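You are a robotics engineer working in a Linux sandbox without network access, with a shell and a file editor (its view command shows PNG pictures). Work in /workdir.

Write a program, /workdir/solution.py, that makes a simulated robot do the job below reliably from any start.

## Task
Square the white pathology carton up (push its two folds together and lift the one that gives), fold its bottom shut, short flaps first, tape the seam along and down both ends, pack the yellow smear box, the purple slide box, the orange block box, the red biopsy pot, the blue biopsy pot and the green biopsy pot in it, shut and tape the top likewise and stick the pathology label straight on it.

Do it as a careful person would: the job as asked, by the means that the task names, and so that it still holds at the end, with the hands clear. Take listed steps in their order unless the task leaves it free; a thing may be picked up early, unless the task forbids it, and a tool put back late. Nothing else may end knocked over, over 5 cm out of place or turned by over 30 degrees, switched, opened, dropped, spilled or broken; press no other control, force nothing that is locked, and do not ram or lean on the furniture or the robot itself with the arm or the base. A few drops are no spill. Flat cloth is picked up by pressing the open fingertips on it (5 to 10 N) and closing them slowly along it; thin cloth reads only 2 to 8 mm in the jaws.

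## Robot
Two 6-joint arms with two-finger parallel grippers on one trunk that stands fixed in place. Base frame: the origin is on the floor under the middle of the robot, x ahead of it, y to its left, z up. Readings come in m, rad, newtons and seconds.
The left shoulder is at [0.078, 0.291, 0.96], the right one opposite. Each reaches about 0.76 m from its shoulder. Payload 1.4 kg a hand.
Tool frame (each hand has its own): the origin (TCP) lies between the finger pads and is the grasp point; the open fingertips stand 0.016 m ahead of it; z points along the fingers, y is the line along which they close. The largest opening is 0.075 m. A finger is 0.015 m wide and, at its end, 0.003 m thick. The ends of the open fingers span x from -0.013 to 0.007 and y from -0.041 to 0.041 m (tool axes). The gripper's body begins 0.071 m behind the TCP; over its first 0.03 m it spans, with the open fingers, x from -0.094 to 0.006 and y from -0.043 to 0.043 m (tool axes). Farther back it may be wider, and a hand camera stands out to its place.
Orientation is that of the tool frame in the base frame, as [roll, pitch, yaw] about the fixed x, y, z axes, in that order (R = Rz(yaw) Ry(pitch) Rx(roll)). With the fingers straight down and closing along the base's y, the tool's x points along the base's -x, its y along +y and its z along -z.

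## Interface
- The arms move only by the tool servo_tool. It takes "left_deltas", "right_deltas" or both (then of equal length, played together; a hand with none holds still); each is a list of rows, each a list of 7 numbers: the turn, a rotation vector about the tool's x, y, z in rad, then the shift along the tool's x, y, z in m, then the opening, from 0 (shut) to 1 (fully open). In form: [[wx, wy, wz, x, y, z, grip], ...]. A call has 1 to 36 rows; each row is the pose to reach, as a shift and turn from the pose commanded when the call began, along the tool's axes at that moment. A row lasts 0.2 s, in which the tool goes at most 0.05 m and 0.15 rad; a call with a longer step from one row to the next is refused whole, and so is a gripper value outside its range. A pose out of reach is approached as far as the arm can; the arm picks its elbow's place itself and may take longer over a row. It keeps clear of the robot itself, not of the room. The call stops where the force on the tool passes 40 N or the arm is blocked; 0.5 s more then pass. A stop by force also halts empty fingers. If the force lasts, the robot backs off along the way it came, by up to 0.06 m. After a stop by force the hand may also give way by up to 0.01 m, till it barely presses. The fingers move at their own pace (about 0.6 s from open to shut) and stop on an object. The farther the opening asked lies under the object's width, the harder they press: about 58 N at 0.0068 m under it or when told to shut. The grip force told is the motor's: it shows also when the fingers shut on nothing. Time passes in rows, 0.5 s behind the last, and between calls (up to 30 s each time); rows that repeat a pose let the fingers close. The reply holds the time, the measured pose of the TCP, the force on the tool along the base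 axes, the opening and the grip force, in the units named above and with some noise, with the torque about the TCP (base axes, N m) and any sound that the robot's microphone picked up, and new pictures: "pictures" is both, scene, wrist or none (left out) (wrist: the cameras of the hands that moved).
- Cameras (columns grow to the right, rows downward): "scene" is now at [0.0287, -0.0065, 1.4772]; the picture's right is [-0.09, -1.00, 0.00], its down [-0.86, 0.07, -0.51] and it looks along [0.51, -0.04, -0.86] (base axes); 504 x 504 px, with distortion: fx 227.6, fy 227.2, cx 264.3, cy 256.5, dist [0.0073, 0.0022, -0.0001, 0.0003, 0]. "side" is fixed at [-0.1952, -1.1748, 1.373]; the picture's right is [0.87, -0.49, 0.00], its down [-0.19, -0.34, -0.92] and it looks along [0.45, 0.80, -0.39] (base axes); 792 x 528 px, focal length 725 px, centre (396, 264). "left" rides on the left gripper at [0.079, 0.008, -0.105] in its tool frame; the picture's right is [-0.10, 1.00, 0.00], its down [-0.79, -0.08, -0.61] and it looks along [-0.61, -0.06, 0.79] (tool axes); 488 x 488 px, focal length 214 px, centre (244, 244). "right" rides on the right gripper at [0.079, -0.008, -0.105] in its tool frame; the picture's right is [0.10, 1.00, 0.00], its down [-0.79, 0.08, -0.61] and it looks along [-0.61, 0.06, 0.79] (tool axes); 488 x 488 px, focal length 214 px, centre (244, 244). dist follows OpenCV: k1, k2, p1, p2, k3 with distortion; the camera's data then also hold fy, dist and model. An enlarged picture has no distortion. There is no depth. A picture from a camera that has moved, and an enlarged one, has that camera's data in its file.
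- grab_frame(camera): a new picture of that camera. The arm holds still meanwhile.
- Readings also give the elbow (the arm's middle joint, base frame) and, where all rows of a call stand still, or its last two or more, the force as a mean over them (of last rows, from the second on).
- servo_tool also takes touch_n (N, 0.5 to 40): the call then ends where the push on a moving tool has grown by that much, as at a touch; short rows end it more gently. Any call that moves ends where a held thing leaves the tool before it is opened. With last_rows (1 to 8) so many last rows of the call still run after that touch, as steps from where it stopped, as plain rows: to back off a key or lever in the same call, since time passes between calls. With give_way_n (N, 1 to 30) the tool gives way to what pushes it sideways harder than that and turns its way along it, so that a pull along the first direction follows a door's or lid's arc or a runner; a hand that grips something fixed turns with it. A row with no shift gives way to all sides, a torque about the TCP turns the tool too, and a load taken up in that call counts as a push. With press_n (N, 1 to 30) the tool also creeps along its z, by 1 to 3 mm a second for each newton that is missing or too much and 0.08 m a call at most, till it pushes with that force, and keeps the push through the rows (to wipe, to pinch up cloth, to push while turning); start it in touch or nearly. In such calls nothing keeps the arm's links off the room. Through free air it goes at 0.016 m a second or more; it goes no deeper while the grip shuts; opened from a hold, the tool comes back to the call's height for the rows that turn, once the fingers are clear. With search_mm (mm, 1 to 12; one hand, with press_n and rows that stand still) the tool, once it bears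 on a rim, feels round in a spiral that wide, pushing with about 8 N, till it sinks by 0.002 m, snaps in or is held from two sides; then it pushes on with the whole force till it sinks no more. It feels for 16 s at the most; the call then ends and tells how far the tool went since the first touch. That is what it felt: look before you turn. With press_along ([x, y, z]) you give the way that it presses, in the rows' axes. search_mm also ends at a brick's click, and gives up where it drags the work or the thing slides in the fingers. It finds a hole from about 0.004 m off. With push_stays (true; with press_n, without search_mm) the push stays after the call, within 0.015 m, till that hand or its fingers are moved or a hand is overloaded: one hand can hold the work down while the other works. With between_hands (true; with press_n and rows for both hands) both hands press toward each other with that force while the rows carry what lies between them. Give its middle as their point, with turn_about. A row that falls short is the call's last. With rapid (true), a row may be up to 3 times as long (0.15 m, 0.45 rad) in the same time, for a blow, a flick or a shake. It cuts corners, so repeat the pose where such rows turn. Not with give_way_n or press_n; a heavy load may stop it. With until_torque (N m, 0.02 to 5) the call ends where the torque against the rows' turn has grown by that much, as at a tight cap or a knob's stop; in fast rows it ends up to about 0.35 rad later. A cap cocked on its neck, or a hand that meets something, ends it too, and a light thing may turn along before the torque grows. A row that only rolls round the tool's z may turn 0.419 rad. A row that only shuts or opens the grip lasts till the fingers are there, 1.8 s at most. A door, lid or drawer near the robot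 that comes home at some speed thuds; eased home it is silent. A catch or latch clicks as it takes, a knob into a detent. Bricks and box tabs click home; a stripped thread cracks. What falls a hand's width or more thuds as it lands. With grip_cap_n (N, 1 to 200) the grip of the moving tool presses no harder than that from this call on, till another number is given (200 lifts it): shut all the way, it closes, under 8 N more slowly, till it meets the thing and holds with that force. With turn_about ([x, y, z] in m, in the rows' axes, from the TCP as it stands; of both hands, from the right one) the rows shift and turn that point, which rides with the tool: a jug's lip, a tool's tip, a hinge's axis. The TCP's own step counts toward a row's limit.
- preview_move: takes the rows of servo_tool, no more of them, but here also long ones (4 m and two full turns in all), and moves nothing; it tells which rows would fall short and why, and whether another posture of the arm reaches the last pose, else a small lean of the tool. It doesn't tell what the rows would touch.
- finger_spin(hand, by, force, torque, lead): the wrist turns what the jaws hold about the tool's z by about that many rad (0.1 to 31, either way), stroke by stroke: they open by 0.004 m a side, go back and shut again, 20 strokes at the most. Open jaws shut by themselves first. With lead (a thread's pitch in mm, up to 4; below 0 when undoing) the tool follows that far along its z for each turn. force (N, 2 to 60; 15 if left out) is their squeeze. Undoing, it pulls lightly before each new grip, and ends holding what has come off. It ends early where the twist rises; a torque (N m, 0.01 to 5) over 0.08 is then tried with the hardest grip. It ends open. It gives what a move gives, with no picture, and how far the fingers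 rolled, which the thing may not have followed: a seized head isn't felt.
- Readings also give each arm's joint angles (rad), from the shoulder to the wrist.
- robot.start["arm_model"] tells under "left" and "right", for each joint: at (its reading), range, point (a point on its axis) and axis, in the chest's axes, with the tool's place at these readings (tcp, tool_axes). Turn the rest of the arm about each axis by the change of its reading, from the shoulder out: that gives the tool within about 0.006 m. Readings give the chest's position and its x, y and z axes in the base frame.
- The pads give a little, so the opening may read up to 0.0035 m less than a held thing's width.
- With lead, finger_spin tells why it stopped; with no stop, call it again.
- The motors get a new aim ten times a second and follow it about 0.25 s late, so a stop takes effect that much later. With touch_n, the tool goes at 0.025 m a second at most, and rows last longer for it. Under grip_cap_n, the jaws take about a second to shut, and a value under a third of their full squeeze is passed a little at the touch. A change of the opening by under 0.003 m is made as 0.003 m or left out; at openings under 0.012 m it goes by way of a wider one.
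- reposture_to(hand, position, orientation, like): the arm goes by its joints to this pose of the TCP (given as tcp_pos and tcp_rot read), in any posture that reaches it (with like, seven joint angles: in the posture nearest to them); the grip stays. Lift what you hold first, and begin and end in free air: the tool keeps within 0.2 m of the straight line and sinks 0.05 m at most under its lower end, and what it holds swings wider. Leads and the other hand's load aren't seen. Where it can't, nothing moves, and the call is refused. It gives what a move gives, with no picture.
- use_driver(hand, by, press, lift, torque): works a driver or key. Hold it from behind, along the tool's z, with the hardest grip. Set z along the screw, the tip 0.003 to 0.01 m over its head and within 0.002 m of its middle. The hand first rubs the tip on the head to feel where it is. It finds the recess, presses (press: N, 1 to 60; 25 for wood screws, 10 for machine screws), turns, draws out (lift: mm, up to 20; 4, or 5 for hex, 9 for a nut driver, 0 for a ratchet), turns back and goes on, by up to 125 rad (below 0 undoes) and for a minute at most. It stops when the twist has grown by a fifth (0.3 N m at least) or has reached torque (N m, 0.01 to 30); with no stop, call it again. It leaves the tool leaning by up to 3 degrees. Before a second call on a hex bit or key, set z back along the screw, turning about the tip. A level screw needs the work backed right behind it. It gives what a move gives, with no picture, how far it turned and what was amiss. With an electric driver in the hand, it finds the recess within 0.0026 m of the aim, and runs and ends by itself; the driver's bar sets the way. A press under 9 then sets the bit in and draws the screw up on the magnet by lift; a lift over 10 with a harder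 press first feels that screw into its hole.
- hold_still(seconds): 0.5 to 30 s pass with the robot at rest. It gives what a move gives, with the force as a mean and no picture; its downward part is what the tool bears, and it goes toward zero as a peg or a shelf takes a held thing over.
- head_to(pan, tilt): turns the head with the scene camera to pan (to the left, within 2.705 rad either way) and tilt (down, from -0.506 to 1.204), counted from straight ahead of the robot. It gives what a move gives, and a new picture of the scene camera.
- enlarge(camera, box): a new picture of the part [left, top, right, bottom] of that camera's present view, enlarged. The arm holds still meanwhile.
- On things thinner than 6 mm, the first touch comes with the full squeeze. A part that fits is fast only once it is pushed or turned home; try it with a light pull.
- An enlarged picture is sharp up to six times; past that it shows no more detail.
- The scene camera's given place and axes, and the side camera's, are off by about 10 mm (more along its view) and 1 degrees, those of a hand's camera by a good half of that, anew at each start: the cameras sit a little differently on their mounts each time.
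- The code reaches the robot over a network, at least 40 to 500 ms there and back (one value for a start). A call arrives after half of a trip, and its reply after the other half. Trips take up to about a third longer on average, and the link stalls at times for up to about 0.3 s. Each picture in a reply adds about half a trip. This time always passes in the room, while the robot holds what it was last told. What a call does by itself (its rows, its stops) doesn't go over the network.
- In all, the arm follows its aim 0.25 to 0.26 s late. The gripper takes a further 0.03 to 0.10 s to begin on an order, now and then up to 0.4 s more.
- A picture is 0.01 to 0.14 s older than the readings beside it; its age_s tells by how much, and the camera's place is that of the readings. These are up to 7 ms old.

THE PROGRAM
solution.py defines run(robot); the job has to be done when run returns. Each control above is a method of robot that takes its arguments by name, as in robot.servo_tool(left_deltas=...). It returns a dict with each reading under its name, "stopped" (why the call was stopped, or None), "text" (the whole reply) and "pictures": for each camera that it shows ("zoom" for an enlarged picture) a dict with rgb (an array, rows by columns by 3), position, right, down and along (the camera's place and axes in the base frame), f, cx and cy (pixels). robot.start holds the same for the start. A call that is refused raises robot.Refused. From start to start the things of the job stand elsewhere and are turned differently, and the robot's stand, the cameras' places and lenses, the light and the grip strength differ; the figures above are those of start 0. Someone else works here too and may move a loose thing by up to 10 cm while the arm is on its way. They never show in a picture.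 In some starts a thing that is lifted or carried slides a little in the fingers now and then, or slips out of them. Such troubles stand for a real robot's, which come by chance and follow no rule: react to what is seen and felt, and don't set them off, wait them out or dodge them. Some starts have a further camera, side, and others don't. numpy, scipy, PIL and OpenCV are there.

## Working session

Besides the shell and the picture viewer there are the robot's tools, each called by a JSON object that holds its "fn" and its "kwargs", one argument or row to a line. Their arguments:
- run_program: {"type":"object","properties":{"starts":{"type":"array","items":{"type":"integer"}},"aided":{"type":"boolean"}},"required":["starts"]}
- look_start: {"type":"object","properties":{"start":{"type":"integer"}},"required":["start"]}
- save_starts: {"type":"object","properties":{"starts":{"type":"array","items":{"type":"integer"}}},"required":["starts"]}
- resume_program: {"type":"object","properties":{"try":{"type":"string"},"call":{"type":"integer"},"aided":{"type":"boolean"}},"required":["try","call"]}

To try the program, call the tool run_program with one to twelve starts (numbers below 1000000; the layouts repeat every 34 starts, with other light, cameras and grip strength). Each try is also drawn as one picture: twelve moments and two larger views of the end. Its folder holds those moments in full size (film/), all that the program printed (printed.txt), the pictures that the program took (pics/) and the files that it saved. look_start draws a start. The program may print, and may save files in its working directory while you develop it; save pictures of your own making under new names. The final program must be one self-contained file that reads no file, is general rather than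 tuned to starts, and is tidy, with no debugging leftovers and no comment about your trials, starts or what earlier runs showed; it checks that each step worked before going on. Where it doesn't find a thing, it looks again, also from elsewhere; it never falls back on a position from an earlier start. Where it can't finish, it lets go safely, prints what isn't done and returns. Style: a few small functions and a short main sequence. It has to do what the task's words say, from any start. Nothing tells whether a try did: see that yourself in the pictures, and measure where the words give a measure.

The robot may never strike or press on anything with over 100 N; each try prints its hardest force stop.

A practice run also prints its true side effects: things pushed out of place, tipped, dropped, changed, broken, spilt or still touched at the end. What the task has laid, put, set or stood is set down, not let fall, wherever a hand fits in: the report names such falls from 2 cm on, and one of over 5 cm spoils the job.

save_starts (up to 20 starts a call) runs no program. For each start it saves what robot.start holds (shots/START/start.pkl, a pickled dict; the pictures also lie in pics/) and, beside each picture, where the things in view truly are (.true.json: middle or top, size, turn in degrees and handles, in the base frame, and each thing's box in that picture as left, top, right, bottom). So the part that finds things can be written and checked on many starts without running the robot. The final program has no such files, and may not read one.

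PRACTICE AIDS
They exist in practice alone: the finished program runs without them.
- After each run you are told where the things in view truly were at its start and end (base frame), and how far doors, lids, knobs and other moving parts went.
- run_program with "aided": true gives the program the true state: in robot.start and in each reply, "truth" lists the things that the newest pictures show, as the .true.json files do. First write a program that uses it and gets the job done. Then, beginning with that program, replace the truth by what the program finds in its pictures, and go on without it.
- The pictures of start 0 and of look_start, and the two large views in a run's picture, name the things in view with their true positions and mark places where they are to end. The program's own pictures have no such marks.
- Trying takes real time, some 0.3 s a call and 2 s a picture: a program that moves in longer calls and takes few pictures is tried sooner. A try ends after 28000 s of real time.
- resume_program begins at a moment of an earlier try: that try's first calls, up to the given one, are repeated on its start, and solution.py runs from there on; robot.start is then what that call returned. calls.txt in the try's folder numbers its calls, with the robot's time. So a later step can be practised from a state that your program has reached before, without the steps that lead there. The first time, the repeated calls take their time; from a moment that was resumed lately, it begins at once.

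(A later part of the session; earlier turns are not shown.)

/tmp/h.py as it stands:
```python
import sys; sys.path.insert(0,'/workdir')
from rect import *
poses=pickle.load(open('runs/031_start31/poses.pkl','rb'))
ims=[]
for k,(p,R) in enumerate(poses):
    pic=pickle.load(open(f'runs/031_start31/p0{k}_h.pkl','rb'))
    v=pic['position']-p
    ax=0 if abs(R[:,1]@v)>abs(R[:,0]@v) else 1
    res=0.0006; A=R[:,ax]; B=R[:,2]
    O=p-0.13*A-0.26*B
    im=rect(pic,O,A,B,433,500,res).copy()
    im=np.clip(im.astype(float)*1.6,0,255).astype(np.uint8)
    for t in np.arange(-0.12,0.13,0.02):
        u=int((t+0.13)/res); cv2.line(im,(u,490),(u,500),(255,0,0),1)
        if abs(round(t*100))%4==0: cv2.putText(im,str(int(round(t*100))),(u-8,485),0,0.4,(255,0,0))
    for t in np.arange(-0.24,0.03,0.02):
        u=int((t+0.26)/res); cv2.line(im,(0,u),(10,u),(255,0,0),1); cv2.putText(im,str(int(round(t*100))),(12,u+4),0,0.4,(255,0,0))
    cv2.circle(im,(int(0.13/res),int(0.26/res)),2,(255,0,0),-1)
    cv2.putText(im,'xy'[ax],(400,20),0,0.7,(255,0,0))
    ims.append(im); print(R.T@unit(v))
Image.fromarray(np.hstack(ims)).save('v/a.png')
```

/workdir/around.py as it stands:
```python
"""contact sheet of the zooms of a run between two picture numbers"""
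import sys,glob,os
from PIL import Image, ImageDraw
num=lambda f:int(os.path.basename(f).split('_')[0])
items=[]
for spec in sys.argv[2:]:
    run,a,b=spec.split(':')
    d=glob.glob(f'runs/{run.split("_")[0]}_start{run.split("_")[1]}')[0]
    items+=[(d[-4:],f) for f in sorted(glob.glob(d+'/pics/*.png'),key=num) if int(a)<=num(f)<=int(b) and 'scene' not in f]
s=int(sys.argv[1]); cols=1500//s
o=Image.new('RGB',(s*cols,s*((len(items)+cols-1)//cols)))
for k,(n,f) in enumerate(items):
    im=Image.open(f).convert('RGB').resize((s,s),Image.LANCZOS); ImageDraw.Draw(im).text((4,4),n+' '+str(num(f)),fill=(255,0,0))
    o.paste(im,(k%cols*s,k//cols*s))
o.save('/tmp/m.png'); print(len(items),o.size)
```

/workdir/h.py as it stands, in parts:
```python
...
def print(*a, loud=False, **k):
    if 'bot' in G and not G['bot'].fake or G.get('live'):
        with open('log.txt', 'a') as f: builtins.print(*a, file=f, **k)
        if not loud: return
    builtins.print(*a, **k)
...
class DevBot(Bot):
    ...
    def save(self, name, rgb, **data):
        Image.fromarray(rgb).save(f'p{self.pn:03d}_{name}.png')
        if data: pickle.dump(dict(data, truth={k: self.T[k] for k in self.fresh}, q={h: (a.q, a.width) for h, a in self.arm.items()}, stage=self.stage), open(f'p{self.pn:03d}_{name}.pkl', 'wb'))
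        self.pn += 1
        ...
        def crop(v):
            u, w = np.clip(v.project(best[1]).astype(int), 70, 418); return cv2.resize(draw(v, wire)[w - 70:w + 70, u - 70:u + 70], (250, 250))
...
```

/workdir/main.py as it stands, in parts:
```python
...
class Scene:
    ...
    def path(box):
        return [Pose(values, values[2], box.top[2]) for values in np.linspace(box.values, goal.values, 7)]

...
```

```bash
cd /workdir && cat src/e_pack.py; grep -n "^ITEMS" -A6 src/b_scene.py; for s in 128_start1038 128_start1044 127_start1034; do ls runs/$s/pics | grep left.png | sort -n | tr '\n' ' '; echo; done
```

```text
# ---------------------------------------------------------------- the contents

PAD = np.array([-0.005, 0, 0.004])
# For each thing: its place in the carton (u, v), the hand's pitch and tilt there, and how far ahead of its middle it is held.
BERTHS = {'yellow smear box': (0.034, -0.025, 11, 13, 0.029), 'purple slide box': (-0.034, -0.025, 11, -13, 0.029),
          'orange block box': (0.032, -0.078, 38, 13, 0), 'red biopsy pot': (-0.033, -0.072, 37, -12, 0),
          'blue biopsy pot': (0.033, -0.071, 36, 12, 0), 'green biopsy pot': (-0.033, -0.071, 36, -12, 0)}


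def item_grasp(bot, scene, item, name):
    """The left hand's pose and opening on a thing, with room round the hand and as near as can be to the pitch that it will have
    in the carton. A hand that has to tilt far to reach a box takes it in the middle."""
    (length, width, _), (*_, pitch, _, ahead) = scene.sizes[name], BERTHS[name]
    angles, tilts = (np.arange(0, 360, 20), [0]) if length == width else ([0, 180], [-24, -15, -6, 0, 6, 15, 24])
    ways = grid(angles, np.unique(np.minimum(np.array([-20, -10, 0, 10, 20, 27, 34]), 57 - pitch)), tilts)
    costs = (ways[:, 1] ** 2 + 3 * ways[:, 2] ** 2) / 30000 + 0.03 * (np.abs(ways[:, 2]) > 6)
    best = -0.2, None
    for (angle, more, tilt), cost in zip(ways[costs.argsort()], np.sort(costs)):
        way = Pose(item.top, angle + item.angle * (length > width), item.top[2])
        p, R = way.at(ahead * (abs(tilt) <= 6), 0, -0.004), lean(way.U, way.V, pitch + more, tilt)
        if 0.015 - cost > best[0]:
            best = max(best, (bot.leeway('left', [(p, R), (p + 0.06 * Z, R)], (width + 0.016) / 0.075, [name]) - cost, p, R), key=lambda grasp: grasp[0])
    if best[1] is None:
        raise Trouble(f'the {name} is out of reach')
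    dev('more', name, best)
    room = bot.clearance('left', bot.arm['left'].posture(*best[1:]), (width + 0.022) / 0.075, ('table', name))
    return *best[1:], (width + np.clip(0.011 + room, 0.011, 0.022)) / 0.075


def close_on(bot, name):
    """Lower the open left hand from above a thing, and grip it gently."""
    arm = bot.arm['left']
    bot.go('left', arm.goal - 0.05 * Z, speed=0.05)
    dev('say', 'down', (arm.at - arm.goal) * 1000, arm.grip * 75)
    if arm.at[2] > arm.goal[2] + 0.012:
        raise Trouble(f'the fingers do not get down beside the {name}')
    bot.settle('left')
    bot.go('left', grip=0, rest=7, grip_cap_n=10)
    dev('peek', 'gripped', arm.at, 0.3)


def lift_item(bot, name, middle, axes, size):
    arm = bot.arm['left']
    corners = middle + grid(*[[0.012 - s / 2, s / 2 - 0.012] for s in size[:2]], [0.012 - size[2] / 2]) @ axes.T
    arm.take(0.4, NO_PUSH, np.column_stack([(corners - arm.p) @ arm.R, [0.013] * 4]))
    bot.things.pop(name, None)
    if arm.holds(size[1]):
        bot.go('left', arm.goal + 0.06 * Z, speed=0.05)
    if not arm.holds(size[1]):
        raise Trouble(f'the {name} is not in the hand')


def set_right(bot, scene, name, middle, axes):
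    """Grip a thing that lies askew, tip it level or as nearly so as the hand can, and set it down on a free place of the tray."""
    arm, size = bot.arm['left'], scene.sizes[name]
    grip, p = (size[1] + 0.018) / 0.075, np.r_[middle[:2], max(middle[2], TRAY + 0.02)]

    def room(p, R):
        postures = [arm.posture(p + up * Z, R) for up in (0, 0.06)]
        return -1 if any(q is None for q in postures) else min(0.006, bot.clearance('left', np.array(postures), grip, [name]).min())

    def grasp(side, pitch):
        ahead = unit(np.cross(side, Z))
        R = turn(-np.radians(pitch) * side) @ np.column_stack([-ahead, side, np.cross(side, ahead)])
        slope = np.degrees(np.arctan2(axes[:, 2] @ ahead, axes[:, 2] @ np.cross(ahead, side)))
        after = np.clip(pitch + slope, -35, 55)
        return room(p, R) - abs(pitch + slope - after) / 3000 - (abs(pitch - 15) + abs(after - 15)) / 30000, R, after

    def stand(place):
        R1 = lean(place.U, place.V, after)
        centre = place.raised(TRAY + np.abs(R1 @ R.T @ axes)[2] @ size / 2).top
        p1, others = centre + R1 @ R.T @ (p - middle), [distance(centre, bot.things[other]) for other in (*ITEMS, 'carton') if other in bot.things]
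        return room(p1, R1) + 0.3 * min(0.06, *others) - np.linalg.norm(p1 - p) / 100 - np.linalg.norm(turn_of(R1 @ R.T)) / 1000, p1, R1, place

    merit, R, after = max((grasp(way * axes[:, 1], pitch) for way in (1, -1) for pitch in range(-35, 56, 10)), key=lambda option: option[0])
    dev('say', 'right', merit, np.degrees(np.arccos(-R[2, 2])), after)
    if merit < -0.5:
        raise NoWay(f'the {name} is out of reach')
    bot.things[name] = middle, axes, np.array(size) / 2
    bot.travel('left', p + 0.05 * Z, R, grip)
    bot.settle('left', tries=3)
    close_on(bot, name)
    lift_item(bot, name, middle, axes, size)
    with arm.bare():
        _, *pose, place = max((stand(spot.moved(0, 0, 0, a)) for spot in scene.stands for a in range(0, 360, 30 if size[0] == size[1] else 180)),
                              key=lambda option: option[0])
    put_down(bot, 'left', pose[0] - pose[1] @ PAD, pose[1], grip)
    scene.expect_item(name, place.raised(TRAY + size[2]))


def recover_item(bot, scene, name):
    """Find a thing that is not as it was last seen, and set it right if it has fallen askew. A box may stay on its side."""
    length, width, height = ITEMS[name][1]
    for _ in range(4):
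        bot.arm['left'].tip = PAD
        middle, axes = scene.sight_item(name)
        along, side, up = axes.T
        if length == width:
            size, axes = (length, width, height), frame(up, Z)
        else:
            size, up = ((length, height, width), side) if abs(side[2]) > abs(up[2]) + 0.2 else ((length, width, height), up)
            axes = frame(up * np.sign(up[2]), along)
        scene.sizes[name] = size
        if axes[2, 2] > cosd(19):
            return scene.expect_item(name, Pose(middle, bearing(along) * (length > width), middle[2] + size[2] / 2))
        set_right(bot, scene, name, middle, axes)
    raise Trouble(f'the {name} cannot be set right')


def grip_item(bot, scene, name):
    def over(item):
        p, R, grip = item_grasp(bot, scene, item, name)
        return {'left': (p + 0.05 * Z, R, grip)}

    bot.arm['left'].tip = PAD
    item = approach(bot, lambda: recover_item(bot, scene, name), over, lambda: scene.item_close_up(name), scene.items[name])
    close_on(bot, name)
    return item


def swivel_item(bot, scene, name, item):
    """Turn the gripped box where it lies, until its length points more to the arm's base."""
    arm = bot.arm['left']
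    swing = np.clip(wrap(bearing(item.top - arm.chain.points[0]) - item.angle, 180), -30, 30)
    scene.expect_item(name, Pose(scene.items[name].top, item.angle + swing, scene.items[name].top[2]))
    bot.go('left', arm.goal + 0.002 * Z, yawed(swing) @ arm.R, spin=0.3)
    bot.release('left', (scene.sizes[name][1] + 0.016) / 0.075)
    bot.go('left', arm.goal + 0.06 * Z, speed=0.08)


def take_item(bot, scene, name):
    item = grip_item(bot, scene, name)
    for _ in range(2):
        if abs(bot.arm['left'].R[2, 1]) > sind(10):
            swivel_item(bot, scene, name, item)
            item = grip_item(bot, scene, name)
    lift_item(bot, name, *item_block(item, scene.sizes[name])[:2], scene.sizes[name])


def put_item(bot, scene, name):
    """Lower the held thing down the middle of the carton, lean it toward its place, above its neighbours, and set it down."""
    arm, (_, width, height), (u, v, pitch, tilt, long) = bot.arm['left'], scene.sizes[name], BERTHS[name]
    low = (height - 0.004) * cosd(tilt) + width / 2 * sind(abs(tilt))

    def way_down(box):
        middle = [(0, -0.052, 0.1, 33, 0), (0.6 * u, -0.04, 0.056, 27, 0.7 * tilt)] if long else \
            [(0, v, 0.11, pitch + 6, 0), (0.9 * u, v, 0.09, pitch + 6, tilt), (u, v, low + 0.012, pitch + 1, tilt)]
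        steps = [(0, -0.065, 0.24, 38, 0), (0, -0.065, 0.15, 38, 0), *middle, (u, v, low, pitch, tilt)]
        return [(box.at(u, v, z - 0.096), lean(-box.V, box.U, pitch, tilt), None) for u, v, z, pitch, tilt in steps]

    way = way_down(approach(bot, scene.find_box, lambda box: {'left': way_down(box)[0]}, scene.box_close_up))
    for part in (way[1:3], *([pose] for pose in way[3:-1])):
        bot.move({'left': part}, speed=0.055, spin=0.35)
        bot.settle('left', within=0.003, tries=1)
    bot.move({'left': way[-1:]}, speed=0.04, spin=0.3)
    dev('peek', 'low', arm.at, 0.3, 'left')
    if not arm.holds(width):
        raise Trouble(f'the {name} has slipped out of the hand')
    arm.drop()
    bot.release('left', (width + 0.009) / 0.075)
    bot.move({'left': [(arm.goal - 0.02 * arm.R[:, 2],), way[2], *way[1::-1]]}, speed=0.1)


def lies_inside(bot, scene, name):
    """Look down into the carton for a thing; one of nearly the tape's colour has to show more plainly."""
    box, arm = scene.find_box(), bot.arm['left']
    arm.tip = PAD
    poses = [(box.at(0, 0.035 + 0.003 * pitch, 0.115), lean(-box.V, box.U, pitch)) for pitch in (0, 8, 16, 24)]
    bot.travel('left', *next((pose for pose in poses if arm.reaches(pose)), poses[-1]), 1)
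    view, floor = scene.hand_view('left'), box.spread(grid(np.linspace(-0.069, 0.069, 47), np.linspace(-0.108, 0.108, 73), [-0.085, -0.065]))
    count = hued(view.sample(view.rgb, view.project(floor[view.shows(floor)])), ITEMS[name][0], 11, 0.4).sum()
    dev('inside', view, floor, count)
    return count > (130 if abs(ITEMS[name][0] - TAPE_HUE) < 12 else 9)


def pack(bot, scene, name):
    bot.park('right')
    if not (bot.tries and lies_inside(bot, scene, name)):
        take_item(bot, scene, name)
        put_item(bot, scene, name)
        if not lies_inside(bot, scene, name):
            raise Trouble(f'the {name} is not in the carton')


def swap_ends(bot, scene):
    """The hand reaches only the middle and one end of the carton's floor, so the carton is turned until its ends change places."""
    if not bot.tries or scene.shows_packed_end(-1):
        shift_box(bot, scene, FOLDING.moved(0.02, 0, 0, 85), 0.05)
        scene.expect_box(scene.box.moved(0, 0, 0, -180))
    shift_box(bot, scene, FOLDING.moved(0, 0, 0, -8))
    bot.park()
    if scene.shows_packed_end(-1):
        raise Trouble('the carton has not turned round')
11:ITEMS = {'yellow smear box': (50, (0.08, 0.04, 0.022)), 'purple slide box': (270, (0.082, 0.034, 0.03)),
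12-         'orange block box': (23, (0.062, 0.046, 0.034)), 'red biopsy pot': (0, (0.042, 0.042, 0.042)),
13-         'blue biopsy pot': (218, (0.042, 0.042, 0.042)), 'green biopsy pot': (138, (0.042, 0.042, 0.042))}
14-
15-
16-class Pose:
17-    """A place with level axes U and V, turned by angle."""
000_left.png 058_left.png 061_left.png 065_left.png 068_left.png 072_left.png 077_left.png 080_left.png 084_left.png 087_left.png 091_left.png 094_left.png 098_left.png 101_left.png 105_left.png 604_left.png 616_left.png 633_left.png 635_left.png 649_left.png 664_left.png 666_left.png 693_left.png 695_left.png 705_left.png 724_left.png 727_left.png 741_left.png 760_left.png 809_left.png 823_left.png 838_left.png 841_left.png 855_left.png 873_left.png 
000_left.png 060_left.png 064_left.png 067_left.png 071_left.png 074_left.png 078_left.png 082_left.png 085_left.png 089_left.png 092_left.png 096_left.png 099_left.png 103_left.png 106_left.png 550_left.png 562_left.png 581_left.png 584_left.png 595_left.png 609_left.png 612_left.png 622_left.png 640_left.png 642_left.png 654_left.png 672_left.png 721_left.png 731_left.png 745_left.png 747_left.png 757_left.png 774_left.png 
000_left.png 056_left.png 060_left.png 063_left.png 067_left.png 071_left.png 076_left.png 081_left.png 084_left.png 088_left.png 092_left.png 095_left.png 099_left.png 102_left.png 106_left.png 540_left.png 554_left.png 569_left.png 571_left.png 586_left.png 602_left.png 604_left.png 618_left.png 635_left.png 637_left.png 651_left.png 668_left.png 717_left.png 729_left.png 747_left.png 749_left.png 759_left.png 776_left.png 
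```

```bash
cd /workdir && cat > pick.py <<'E'
"""contact sheet: size run:n,n,n ..."""
import sys,glob,os
from PIL import Image, ImageDraw
num=lambda f:int(os.path.basename(f).split('_')[0])
items=[]
for spec in sys.argv[2:]:
    run,ns=spec.split(':')
    d=glob.glob(f'runs/{run.split("_")[0]}_start{run.split("_")[1]}')[0]
    items+=[(d[-4:],f) for n in ns.split(',') for f in glob.glob(d+f'/pics/{int(n):03d}_*.png')]
s=int(sys.argv[1]); cols=min(1500//s,len(items))
o=Image.new('RGB',(s*cols,s*((len(items)+cols-1)//cols)))
for k,(n,f) in enumerate(items):
    im=Image.open(f).convert('RGB')
    if os.environ.get('CROP'): im=im.crop(eval(os.environ['CROP']))
    im=im.resize((s,s),Image.LANCZOS); ImageDraw.Draw(im).text((4,4),n+' '+str(num(f)),fill=(255,0,0))
    o.paste(im,(k%cols*s,k//cols*s))
o.save('/tmp/m.png'); print(len(items),o.size)
E
CROP="(94,0,394,300)" python pick.py 250 128_1038:695,705,724,760,838,873 128_1044:612,622,640,672,745,774 127_1034:604,618,635,668,747,776
```

```text
18 (1500, 750)
```

View /tmp/m.png

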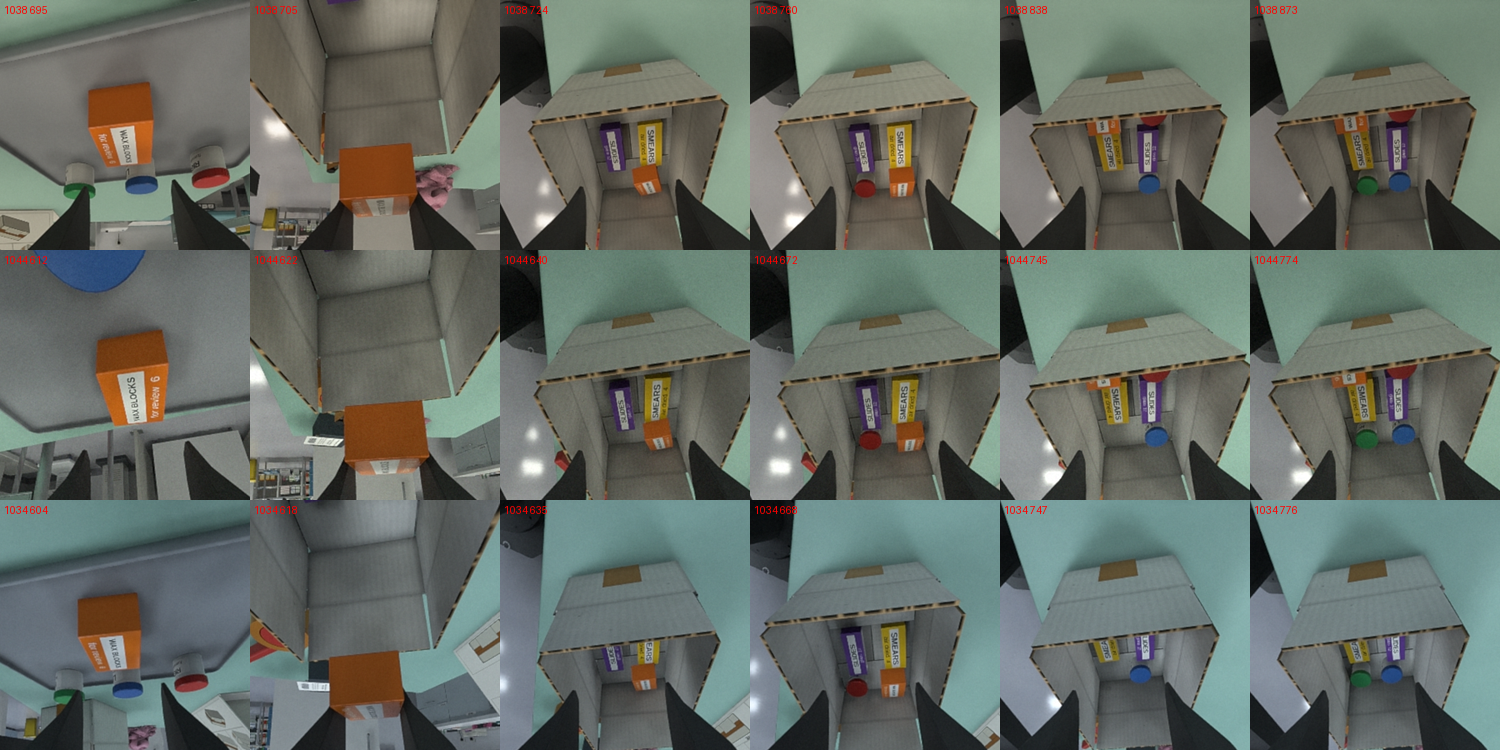

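```bash
cd /workdir && python around.py 250 128_1038:874:1030 128_1044:835:975
```

```text
41 (1500, 1750)
```

View /tmp/m.png

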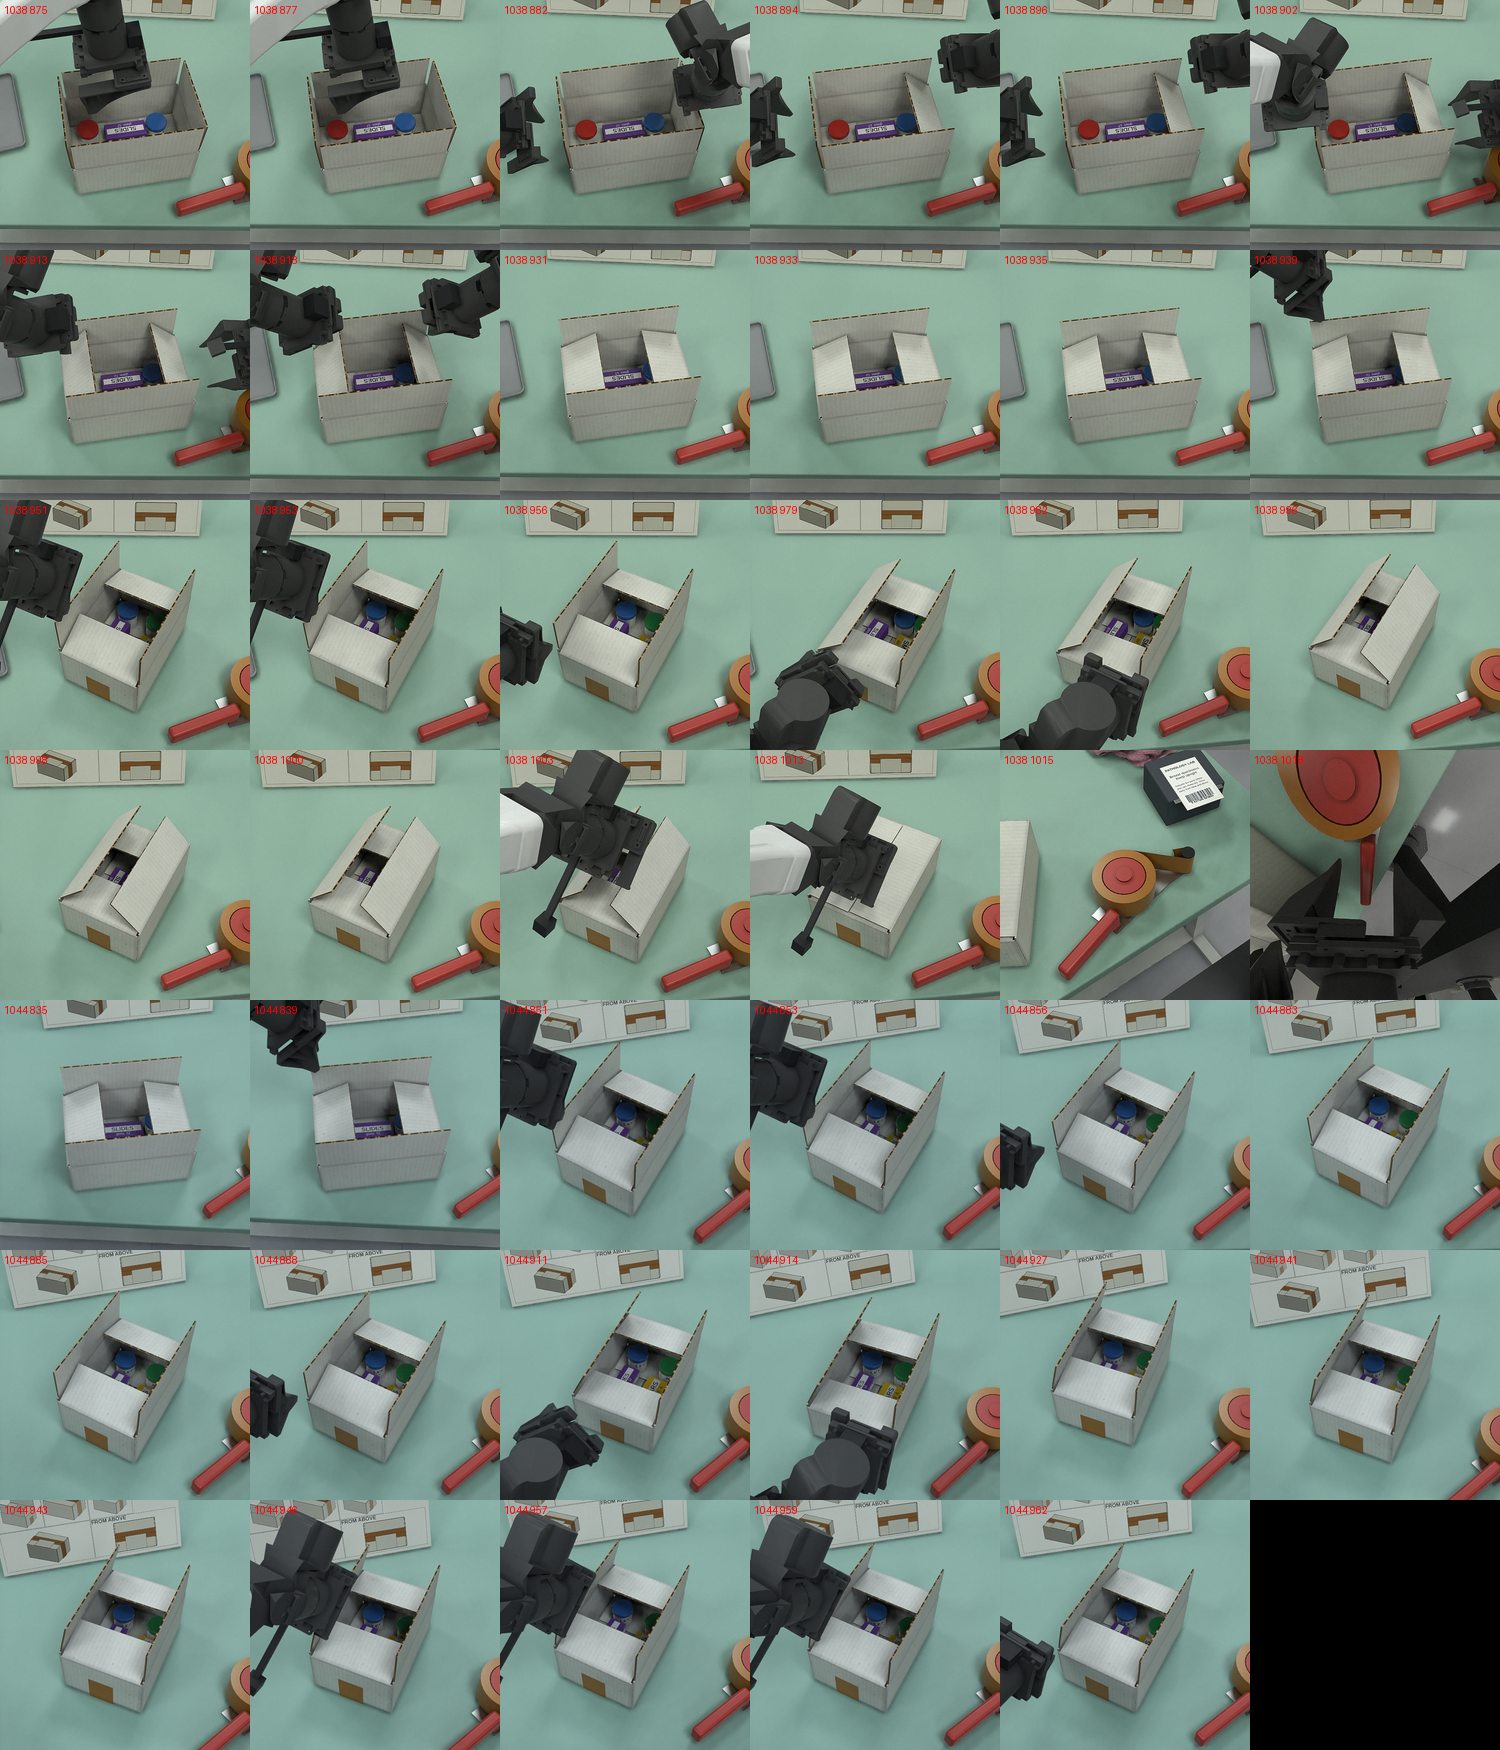

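```bash
cd /workdir && cat go.sh; cat src/z_main.py; sed -n 1,200p h.py | cut -c1-220; ls -d runs/1[12]* | tail -60 | tr '\n' ' '
```

```text
#!/bin/bash
# go.sh "runs/N stage"|"" until "talk,stages" [start|all]: build, configure the dev stub, dry run; ONLY=a,b picks the steps
cd /workdir; ./build.sh; export OMP_NUM_THREADS=1 OPENBLAS_NUM_THREADS=1
printf "import sys; sys.path.insert(0,'/workdir')\nfrom h import staged\ndef run(robot): staged(robot)\n" > solution.py
python - "$1" "$2" "$3" "$ONLY" <<'Q'
import sys,json; json.dump({'from':sys.argv[1],'until':sys.argv[2],'talk':sys.argv[3].split(','),'only':[s for s in sys.argv[4].split(',') if s]},open('/workdir/conf.json','w'))
Q
[ "$4" = none ] || python h.py $4 2>&1 | tail -${TAIL:-36} | cut -c1-${CUT:-220}


NAMES = 'survey calL calR square stand shorts gunturn longs tape tipover stand2 yellow purple orange red swap blue green shorts2 longs2 tape2 turn gunback stick rub'.split()
STEPS = [(name, lambda bot, scene, step=step: persist(bot, scene, *step)) for name, step in zip(NAMES, sum(JOB.values(), []))]


def labeltest(bot, scene):
    for k in range(3):
        bot.tries = k
        take_label(bot, scene)
        bot.park()
        if not scene.shows_label():
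            dev('retry', Trouble(f'label taken at try {k}'))
            return
    dev('retry', Trouble('label never taken'))


def droptest(bot, scene):
    """dev only: let things fall askew on purpose, to practise setting them right"""
    chance = np.random.default_rng(int(scene.box.top[0] * 1e5))
    arm = bot.arm['left']
    for name in chance.permutation(list(ITEMS))[:4]:
        name = str(name)
        try:
            take_item(bot, scene, name)
            other = min((k for k in ITEMS if k != name), key=lambda k: np.linalg.norm(scene.items[k].top - arm.at))
            with contextlib.suppress(NoWay):
                if 'pot' in name:
                    bot.go('left', arm.goal + 0.01 * Z, turn(np.radians(chance.uniform(55, 65)) * arm.R[:, 1]) @ arm.R)
                else:
                    bot.go('left', arm.goal + chance.uniform(0.5, 0.7) * (scene.items[other].top - scene.items[name].top) * [1, 1, 0], yawed(chance.uniform(-60, 60)) @ arm.R)
            arm.drop()
            bot.release('left', 1)
            bot.go('left', arm.goal + 0.03 * Z)
            dev('say', '\nDROPPED ' + name)
            persist(bot, scene, lambda bot, scene: recover_item(bot, scene, name))
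            dev('retry', Trouble(f'{name} level, tilt {bot.T[name].get("tilt")}'))
        except Trouble as trouble:
            dev('retry', trouble)
            withdraw(bot)
"""dev harness"""
import os, sys, pickle, json, time, traceback
from PIL import Image
import main as m
from main import *
np.set_printoptions(precision=3, suppress=True, linewidth=200)
def ii(v): return '[' + ' '.join(str(int(round(x))) for x in np.ravel(v)) + ']'
def short(n): return n.replace('white pathology carton', 'C')
def conf(): return json.load(open('/workdir/conf.json'))
G = {}
import builtins
def print(*a, loud=False, **k):
    if 'bot' in G and not G['bot'].fake or G.get('live'):
        with open('log.txt', 'a') as f: builtins.print(*a, file=f, **k)
        if not loud: return
    builtins.print(*a, **k)
def talks(stage): t = conf()['talk']; return stage in t or 'all' in t
def line(up=2):
    f = sys._getframe(up)
    while f.f_code.co_name in ('call', 'go', 'both', 'track', 'move', 'travel', 'approach', 'park', 'play', '<listcomp>', 'settle'): f = f.f_back
    return f'{f.f_code.co_name[:8]}:{f.f_lineno}'
class DevBot(Bot):
    def __init__(self, robot):
        self.n = 0; self.T = {'pathology label': {}, 'C left wall': {}}; self.fresh = []; self.stage = ''; self.worst = {}; self.pn = 0
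        Bot.__init__(self, robot); self.upd(robot.start); self.side = robot.start['pictures'].get('side')
    @property
    def fake(self): return isinstance(self.robot, Fake)
    def upd(self, r):
        if r.get('pictures') and r.get('truth') is not None:
            self.fresh = [short(t['name']) for t in r['truth']]
            for t in r['truth']: self.T[short(t['name'])] = t
    def call(self, name, **kw):
        if not hasattr(self, 'real'): self.real = {h: a.reading for h, a in self.arm.items()}; self.J = []
        before = {h: a.q for h, a in self.arm.items()}; reply = Bot.call(self, name, **kw); self.n += 1; self.upd(reply)
        if name == 'servo_tool' and not self.fake:
            for h, a in self.arm.items():
                rows = []
                if h + '_deltas' in kw:
                    p, R = self.real[h]; q = a.q
                    for d in kw[h + '_deltas'][::-1]: q = a.told.near(p + R @ d[3:6], R @ turn(d[:3]), q, 6)[0]; rows.insert(0, q)
                    d = kw[h + '_deltas'][-1]; self.real[h] = p + R @ d[3:6], R @ turn(d[:3])
                if reply['stopped']: self.real[h] = a.reading
                if rows: self.J.append(dict(n=self.n, h=h, stage=self.stage, line=line(), rows=np.array(rows), q=a.q, q0=before[h], wanted=a.wanted, bend=a.bend, way=a.way, push=a.push, weight=a.weight, centre=a.centre, 
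        odd = [l for l in reply.get('text', '').split('\n') if l and not l.startswith(('time', 'left_', 'right_', 'chest', 'head', 'left joints', 'right joints', 'heard', 'stops so far'))]
        if odd and name not in ('enlarge', 'grab_frame', 'head_to'): print('   NOTE', self.n, self.stage, str(odd)[:200], loud=True)
        if name == 'servo_tool' and not self.fake:
            with open('trace.txt', 'a') as f:
                builtins.print(self.n, self.stage, line(), *[h[0] + ii(a.at * 1000) + 'e' + ii((a.at - a.goal) * 1000) + 'F' + ii(a.push) + f'w{a.width * 1000:.0f} q' + ii(a.q * 100) + ii((a.q - a.wanted) * 100) for h, a
        if self.heard('thud') or self.heard('crack'): print('   SOUND', self.n, self.stage, self.sounds(), loud=True)
        return reply
    def move(self, paths, **kw):
        ok = Bot.move(self, paths, **kw)
        if self.fake:
            for h in paths:
                but = [k for k in self.things if k in ('carton', 'table', *G.get('skip', ()))] + (list(GUN) if line().startswith(('take_gun', 'lay_gun')) else list(ITEMS) if line().startswith(('take_ite', 'grip_ite', 'sw
                g = float(self.clearance(h, self.arm[h].wanted, but=but)); s = self.arm[h].chain.slack(self.arm[h].wanted)
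                if os.environ.get('GAPS'): print(line(), h[0], round(g, 3), round(s, 2), end=' | ')
                for key, val in ((h[0] + 'gap', g), (h[0] + 'slack', s)):
                    if val < self.worst.get(key, (9,))[0]: self.worst[key] = (round(float(val), 3), line())
        return ok
    def route(self, h, goal, grip, but):
        if os.environ.get('NOROUTE'): return goal[None]
        a = self.arm[h]; w = Bot.route(self, h, goal, grip, but); extra = np.linalg.norm(np.diff(np.vstack([a.wanted, w]), axis=0), axis=1).sum() - np.linalg.norm(goal - a.wanted)
        if extra > max(0.8, self.worst.get('detour', (0,))[0]): self.worst['detour'] = (round(float(extra), 1), line())
        return w
    def sounds(self): return ' '.join(l[7:] for l in self.last['text'].split('\n') if l.startswith('heard'))
    def angles(self):
        T = self.T; return ' '.join(f"{''.join(w[0] for w in k.split()[1:])}={T[k]['now']:.0f}" for k in sorted(self.fresh) if 'now' in T[k] and k.startswith('C '))
    def save(self, name, rgb, **data):
        Image.fromarray(rgb).save(f'p{self.pn:03d}_{name}.png')
        if data: pickle.dump(dict(data, truth={k: self.T[k] for k in self.fresh}, q={h: (a.q, a.width) for h, a in self.arm.items()}, stage=self.stage), open(f'p{self.pn:03d}_{name}.pkl', 'wb'))
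        self.pn += 1
def peek(name, P, size=0.5, cam='side'):
    bot, scene = G['bot'], G['scene']; P = np.array(P, float)
    if cam in HANDS: pic = bot.call('grab_frame', camera=cam)['pictures'][cam]
    elif cam == 'side' and bot.side:
        v = View(bot.side, np.zeros(6)); u, w = v.project(P); H, W = v.rgb.shape[:2]; h = min(size / 2 / v.pixel_size(P), W / 2 - 1); hv = h * H / W
        u = np.clip(u, h, W - h); w = np.clip(w, hv, H - hv); pic = bot.call('enlarge', camera=cam, box=[int(u - h), int(w - hv), int(u + h), int(w + hv)])['pictures']['zoom']
    else: pic = scene.look(P, size).picture
    bot.save(name, pic['rgb'], pic=pic, mount=scene.mounts, gains=scene.gains, box=scene.box)
def draw(view, out, col=(255, 0, 255)):
    img = np.ascontiguousarray(view.rgb.clip(0, 255).astype(np.uint8)); i, s, n = view.marks(*out)
    for u, v in view.project(between(out[0], i, s)): cv2.circle(img, (int(u + .5), int(v + .5)), 1, col, -1)
    return img
def dev(tag, *x):
    bot, scene = G['bot'], G['scene']; talk = talks(bot.stage)
    if tag == 'miss':
        if x[1] / 0.03 * 57.3 > max(3, bot.worst.get('dev', (0,))[0]): bot.worst['dev'] = (round(x[1] / 0.03 * 57.3), x[0][0] + line(3))
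        return
    if tag == 'more':
        if os.environ.get('MORE') or not bot.fake and talk: print('   grasp', x[0][:3], round(x[1][0], 3), 'tilt', round(np.degrees(np.arcsin(x[1][2][2, 1]))), 'pitch', round(np.degrees(np.arccos(-x[1][2][2, 2]))), end='
        if abs(x[1][2][2, 1]) > 0.15: bot.worst['more tilt' + x[0][:3]] = (round(x[1][0], 3), '')
        more = round(np.degrees(np.arccos(-x[1][2][2, 2])) * np.sign(-x[1][2][2, 0]) - BERTHS[x[0]][2])
        if abs(more) > 10: bot.worst['more ' + x[0][:3]] = (more, '')
        return
    if tag == 'rest' and (talk or bot.fake): bot.worst['rest'] = (ii(x[0] * [100, 100, 1]), round(float(x[1]), 3))
    if tag == 'say' and str(x[0]) == 'bend' and (x[1] > 48 or x[2] != 10 or x[3] > 0.001) and bot.fake: bot.worst['bend'] = (x[1], str(x[2:]))
    if tag == 'say' and str(x[0]) == 'steep' and x[1] < 55 and bot.fake: bot.worst['bend'] = (x[1], 'steep')
    if tag == 'way' and bot.fake:
        if x[0] < 7 or x[2][2] != 48 or x[2][0] != x[2][1]: bot.worst[f'more way{len(bot.worst)}'] = (x[0], x[1][0] + ii(x[2]))
        return
    if tag == 'retry':
        tb = [t for t in traceback.extract_tb(x[0].__traceback__) if t.name not in ('staged', '<lambda>', 'go', 'both', 'move', 'travel', 'reach', 'route', '<listcomp>', 'persist', 'play')]
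        if bot.fake: raise x[0]
        print('   RETRY', bot.n, bot.stage, ' '.join(f'{t.name[:8]}:{t.lineno}' for t in tb), str(x[0])[:60], loud=True); return
    if tag == 'stand':
        if bot.fake and (x[1][2] or x[1][3] or x[2] < 0.004 or x[1][1] != 55): bot.worst['more stand'] = (x[0][0] + ii(x[1]), round(x[2], 3))
        if not bot.fake: print('   stand', *x)
        return
    if bot.fake: return
    if tag == 'astray': a = bot.arm[x[0]]; bot.real[x[0]] = a.sent; print('   ASTRAY', bot.n, bot.stage, x[0], round(a.error() * 1000), a.weight); return
    if tag == 'tape': bot.save('tape', x[0].rgb.clip(0, 255).astype(np.uint8), pic=x[0].picture, mount=scene.mounts, gains=scene.gains, box=scene.box); print('  ', bot.pn - 1, 'tape', np.round(x[1], 2)); return
    if tag == 'inside':
        img = np.ascontiguousarray(x[0].rgb.clip(0, 255).astype(np.uint8))
        for u, v in x[0].project(x[1][x[0].shows(x[1])])[::41]: cv2.circle(img, (int(u), int(v)), 0, (255, 0, 255), -1)
        bot.save('inside', img, pic=x[0].picture); print('  ', bot.pn - 1, 'inside', x[2], end=''); tag = 'items'
    if tag == 'way': print('   way', *x); return
    if tag == 'lie':
        views, cloud, size, results = x; results = sorted(results, key=lambda r: -r[0])
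        best = results[0] if results else (0, cloud.mean(0), np.eye(3)); wire = [best[1] + part @ best[2].T for part in item_model(size)]
        def crop(v):
            u, w = np.clip(v.project(best[1]).astype(int), 70, 418); return cv2.resize(draw(v, wire)[w - 70:w + 70, u - 70:u + 70], (250, 250))
        bot.save('lie', np.hstack([crop(v) for v in views]), views=[dict(vars(v), tone=None, picture=None, rgb=v.rgb.astype(np.float16)) for v in views], size=size, cloud=cloud, carton=bot.things['carton'])
        near = min((k for k in ITEMS if k in bot.T), key=lambda k: np.linalg.norm(bot.T[k]['centre'] - best[1])); t = bot.T[near]
        print('\n   lie', bot.pn - 1, len(cloud), [round(r[0]) for r in results[:4]], ii(best[1] * 1000), 'tilt', round(np.degrees(np.arccos(best[2][2, 2]))), 'true', near[:3], ii((t['centre'] - best[1]) * 1000), t.get('
    if tag == 'gape':
        print(f"   a{x[0]:.0f} F{x[1]:.0f} slip{x[2] * 1000:.0f} z{x[3][2] * 1000:.0f}", end=''); return
    if tag == 'fit':
        name, view, wire, values, seen, found = x; share = found.sum() / (seen.sum() + 1e-9)
        if name != 'carton': bot.save('fit_' + name.split()[0], draw(view, wire(values)), pic=view.picture, blind=view.blind, mount=scene.mounts, gains=scene.gains, values=values, box=scene.box, flaps=getattr(scene, 'fla
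        if name != 'carton' and (talk and name not in ('carton2', 'taped carton') or share < 0.7): print('   fit', bot.pn - 1, name[:8], f'{share:.2f}/{seen.sum():.0f}', ii(values * (np.r_[1000, 1000, np.ones(len(values)
        return
    if tag == 'hand':
        h, shots, shift, values, share = x; print(f'[{h[0]} {share:.2f}', ii(shift * 1000), ii(np.degrees(values[:6]) * 10), ii(values[6:9] * 1000), end='] ')
        if talk: bot.save('hand', np.vstack([np.hstack([draw(v, flat_wire(np.r_[scene.box.values, 0]))[:330] for v, q in shots[k:k + 4]]) for k in (0, 4, 8)]))
        return
    if not talk or tag == 'rest': return
    if tag == 'roll': print(ii(x[0] @ scene.box.axes * 1000) + bot.sounds()[:4], end=''); return
    if tag == 'say': print('  ', *[v if isinstance(v, str) else np.round(v, 3) for v in x]); return
    snd = bot.sounds(); offs = [h[0] + ii((a.at - a.goal) * 1000) for h, a in bot.arm.items() if a.push.any() or a.weight or a.error() > 0.004]
    if tag == 'items':
        print('  ', *[k.split()[0] + ii((np.array(bot.T[k]['centre']) - scene.box.top) @ scene.box.axes * 1000 + [0, 0, 96]) + f"t{bot.T[k].get('tilt', 0):.0f}" for k in ITEMS if k in bot.fresh and k not in bot.things]);
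    if tag == 'roller':
        a = bot.arm['right']; peek(tag, a.at + 0.08 * Z, 0.42, 'scene'); g = bot.T.get('red tape gun')
        if 'red tape gun' in bot.fresh:
            H, C = np.array(g['handles'][0]), np.array(g['centre']); mid, lie = G['hold']; R = a.rot @ lie; H0 = a.pos + a.rot @ mid; dH, dC = H - H0, C - H0 - R @ [0.0937, 0.016, 0]
            print('   true-model H, C, roller', *[ii(d @ scene.box.axes * 1000) for d in (dH, dC, dH + (dC - dH) * 2.5)])
        return
    if tag == 'peek': peek(*x); print('  ', bot.pn - 1, x[0], *offs[:1], end=''); return
    else: peek(tag, scene.box.top, 0.55)
    t = bot.T.get('C', {}); print('  ', bot.pn - 1, tag, *[np.round(v, 3) for v in x], snd, bot.angles(), *((t['centre'], t['yaw'], t['tilt']) if 'C' in bot.fresh else ()), *offs)
m.dev = dev
class DevScene(Scene):
    def sight_gun(self, *a): G['hold'] = Scene.sight_gun(self, *a); return G['hold']
    def view(self, picture, *a):
        v = Scene.view(self, picture, *a); v.picture = picture; return v
class FakeScene(Scene):
    def calibrate(self): pass
    def calibrate_hand(self, h):
        for p, R in self.lookouts(h, self.box.top, 14): self.bot.travel(h, p, R, 1)
        self.bot.park()
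    def survey(self):
        D = pickle.load(open(f'/workdir/fake/{self.layout}.pkl', 'rb')); self.free, self.inside = D['free'], D['inside'] - float(os.environ.get('EDGE', 0))
        self.expect_box(D['box']); self.home = self.expect_gun(D['gun']); self.expect_label(D['label'])
        self.stands = [self.expect_item(k, p) for k, p in D['items'].items()]
    def find_flat(self): return self.box
    def find_box(self, *a, **k): return self.box
    def close_up(self, view, wire, pose): return pose
    def find_gun(self, hand=None): return self.gun
    def sight_gun(self, place, axes): lie = axes.T @ turn([0, 0.06, 0]); return -place * lie[:, 0], lie
    def find_label(self): return self.label
    def sight_label(self, *a): return np.full((2, 3), 1e-6)
    def find_stuck_label(self): return self.box.moved(-0.034, 0, 0.0025, 90)
    def find_item(self, name, hand=None): return self.items[name]
    def shows_tape(self): return True
    def shows_packed_end(self, end): return False
    def hand_view(self, h):
        class V:
            rgb = None
            def shows(s, p): return np.ones(len(p), bool)
            def project(s, p): return p
            def sample(s, *a): return cv2.cvtColor(np.float32([[[c[0], 1, 1] for c in ITEMS.values()] * 190]), cv2.COLOR_HSV2RGB)[0] * 255
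        return V()
class Fake:
    class Refused(Exception): pass
    def __init__(self, start): self.start = start; self.bot = None
    def __getattr__(self, name):
        def f(**kw):
            r = dict(self.bot.last, stopped=None, truth=None, text='', pictures={})
            if name == 'servo_tool':
                for h in HANDS:
                    st = np.diff(np.vstack([np.zeros(7), kw.get(h + '_deltas', [[0] * 7])]), axis=0)
                    if np.linalg.norm(st[:, 3:6], axis=1).max() > 0.15 or np.linalg.norm(st[:, :3], axis=1).max() > 0.45: print('STEP too long', h, self.bot.stage)
            for h, a in self.bot.arm.items():
                p, R = a.told.pose(a.wanted); r[h + '_tcp_pos'] = p; r[h + '_tcp_rot'] = Rotation.from_matrix(R).as_euler('xyz'); r[h + '_joint angles'] = np.insert(a.wanted, 2, 0); r[h + '_gripper_width'] = 0.075 * a.gr
            return r
        return f
def staged(robot, layout=None, quiet=False):
    C = conf(); steps = list(m.STEPS); names = [n for n, f in steps]; fake = isinstance(robot, Fake); log = []
    if C.get('only'): steps = [(n, getattr(m, n, None) or dict(steps)[n]) for n in C['only']]
runs/113_start132 runs/114_start132 runs/118_start1005 runs/118_start1006 runs/118_start1009 runs/118_start1010 runs/118_start53 runs/118_start6 runs/123_start1005 runs/123_start1007 runs/123_start20 runs/123_start25 runs/124_start1012 runs/124_start1013 runs/124_start1014 runs/124_start1015 runs/124_start1016 runs/124_start1017 runs/124_start1018 runs/124_start1019 runs/124_start1020 runs/124_start1021 runs/124_start1022 runs/124_start1023 runs/125_start1013 runs/125_start1015 runs/125_start1018 runs/125_start1020 runs/126_start2040 runs/126_start2045 runs/126_start2046 runs/126_start2047 runs/126_start2048 runs/126_start2063 runs/126_start2066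 runs/126_start2069 runs/127_start1024 runs/127_start1025 runs/127_start1026 runs/127_start1027 runs/127_start1028 runs/127_start1029 runs/127_start1030 runs/127_start1031 runs/127_start1032 runs/127_start1033 runs/127_start1034 runs/127_start1035 runs/128_start1036 runs/128_start1037 runs/128_start1038 runs/128_start1039 runs/128_start1040 runs/128_start1041 runs/128_start1042 runs/128_start1043 runs/128_start1044 runs/128_start1045 runs/128_start1046 runs/128_start1047 
```

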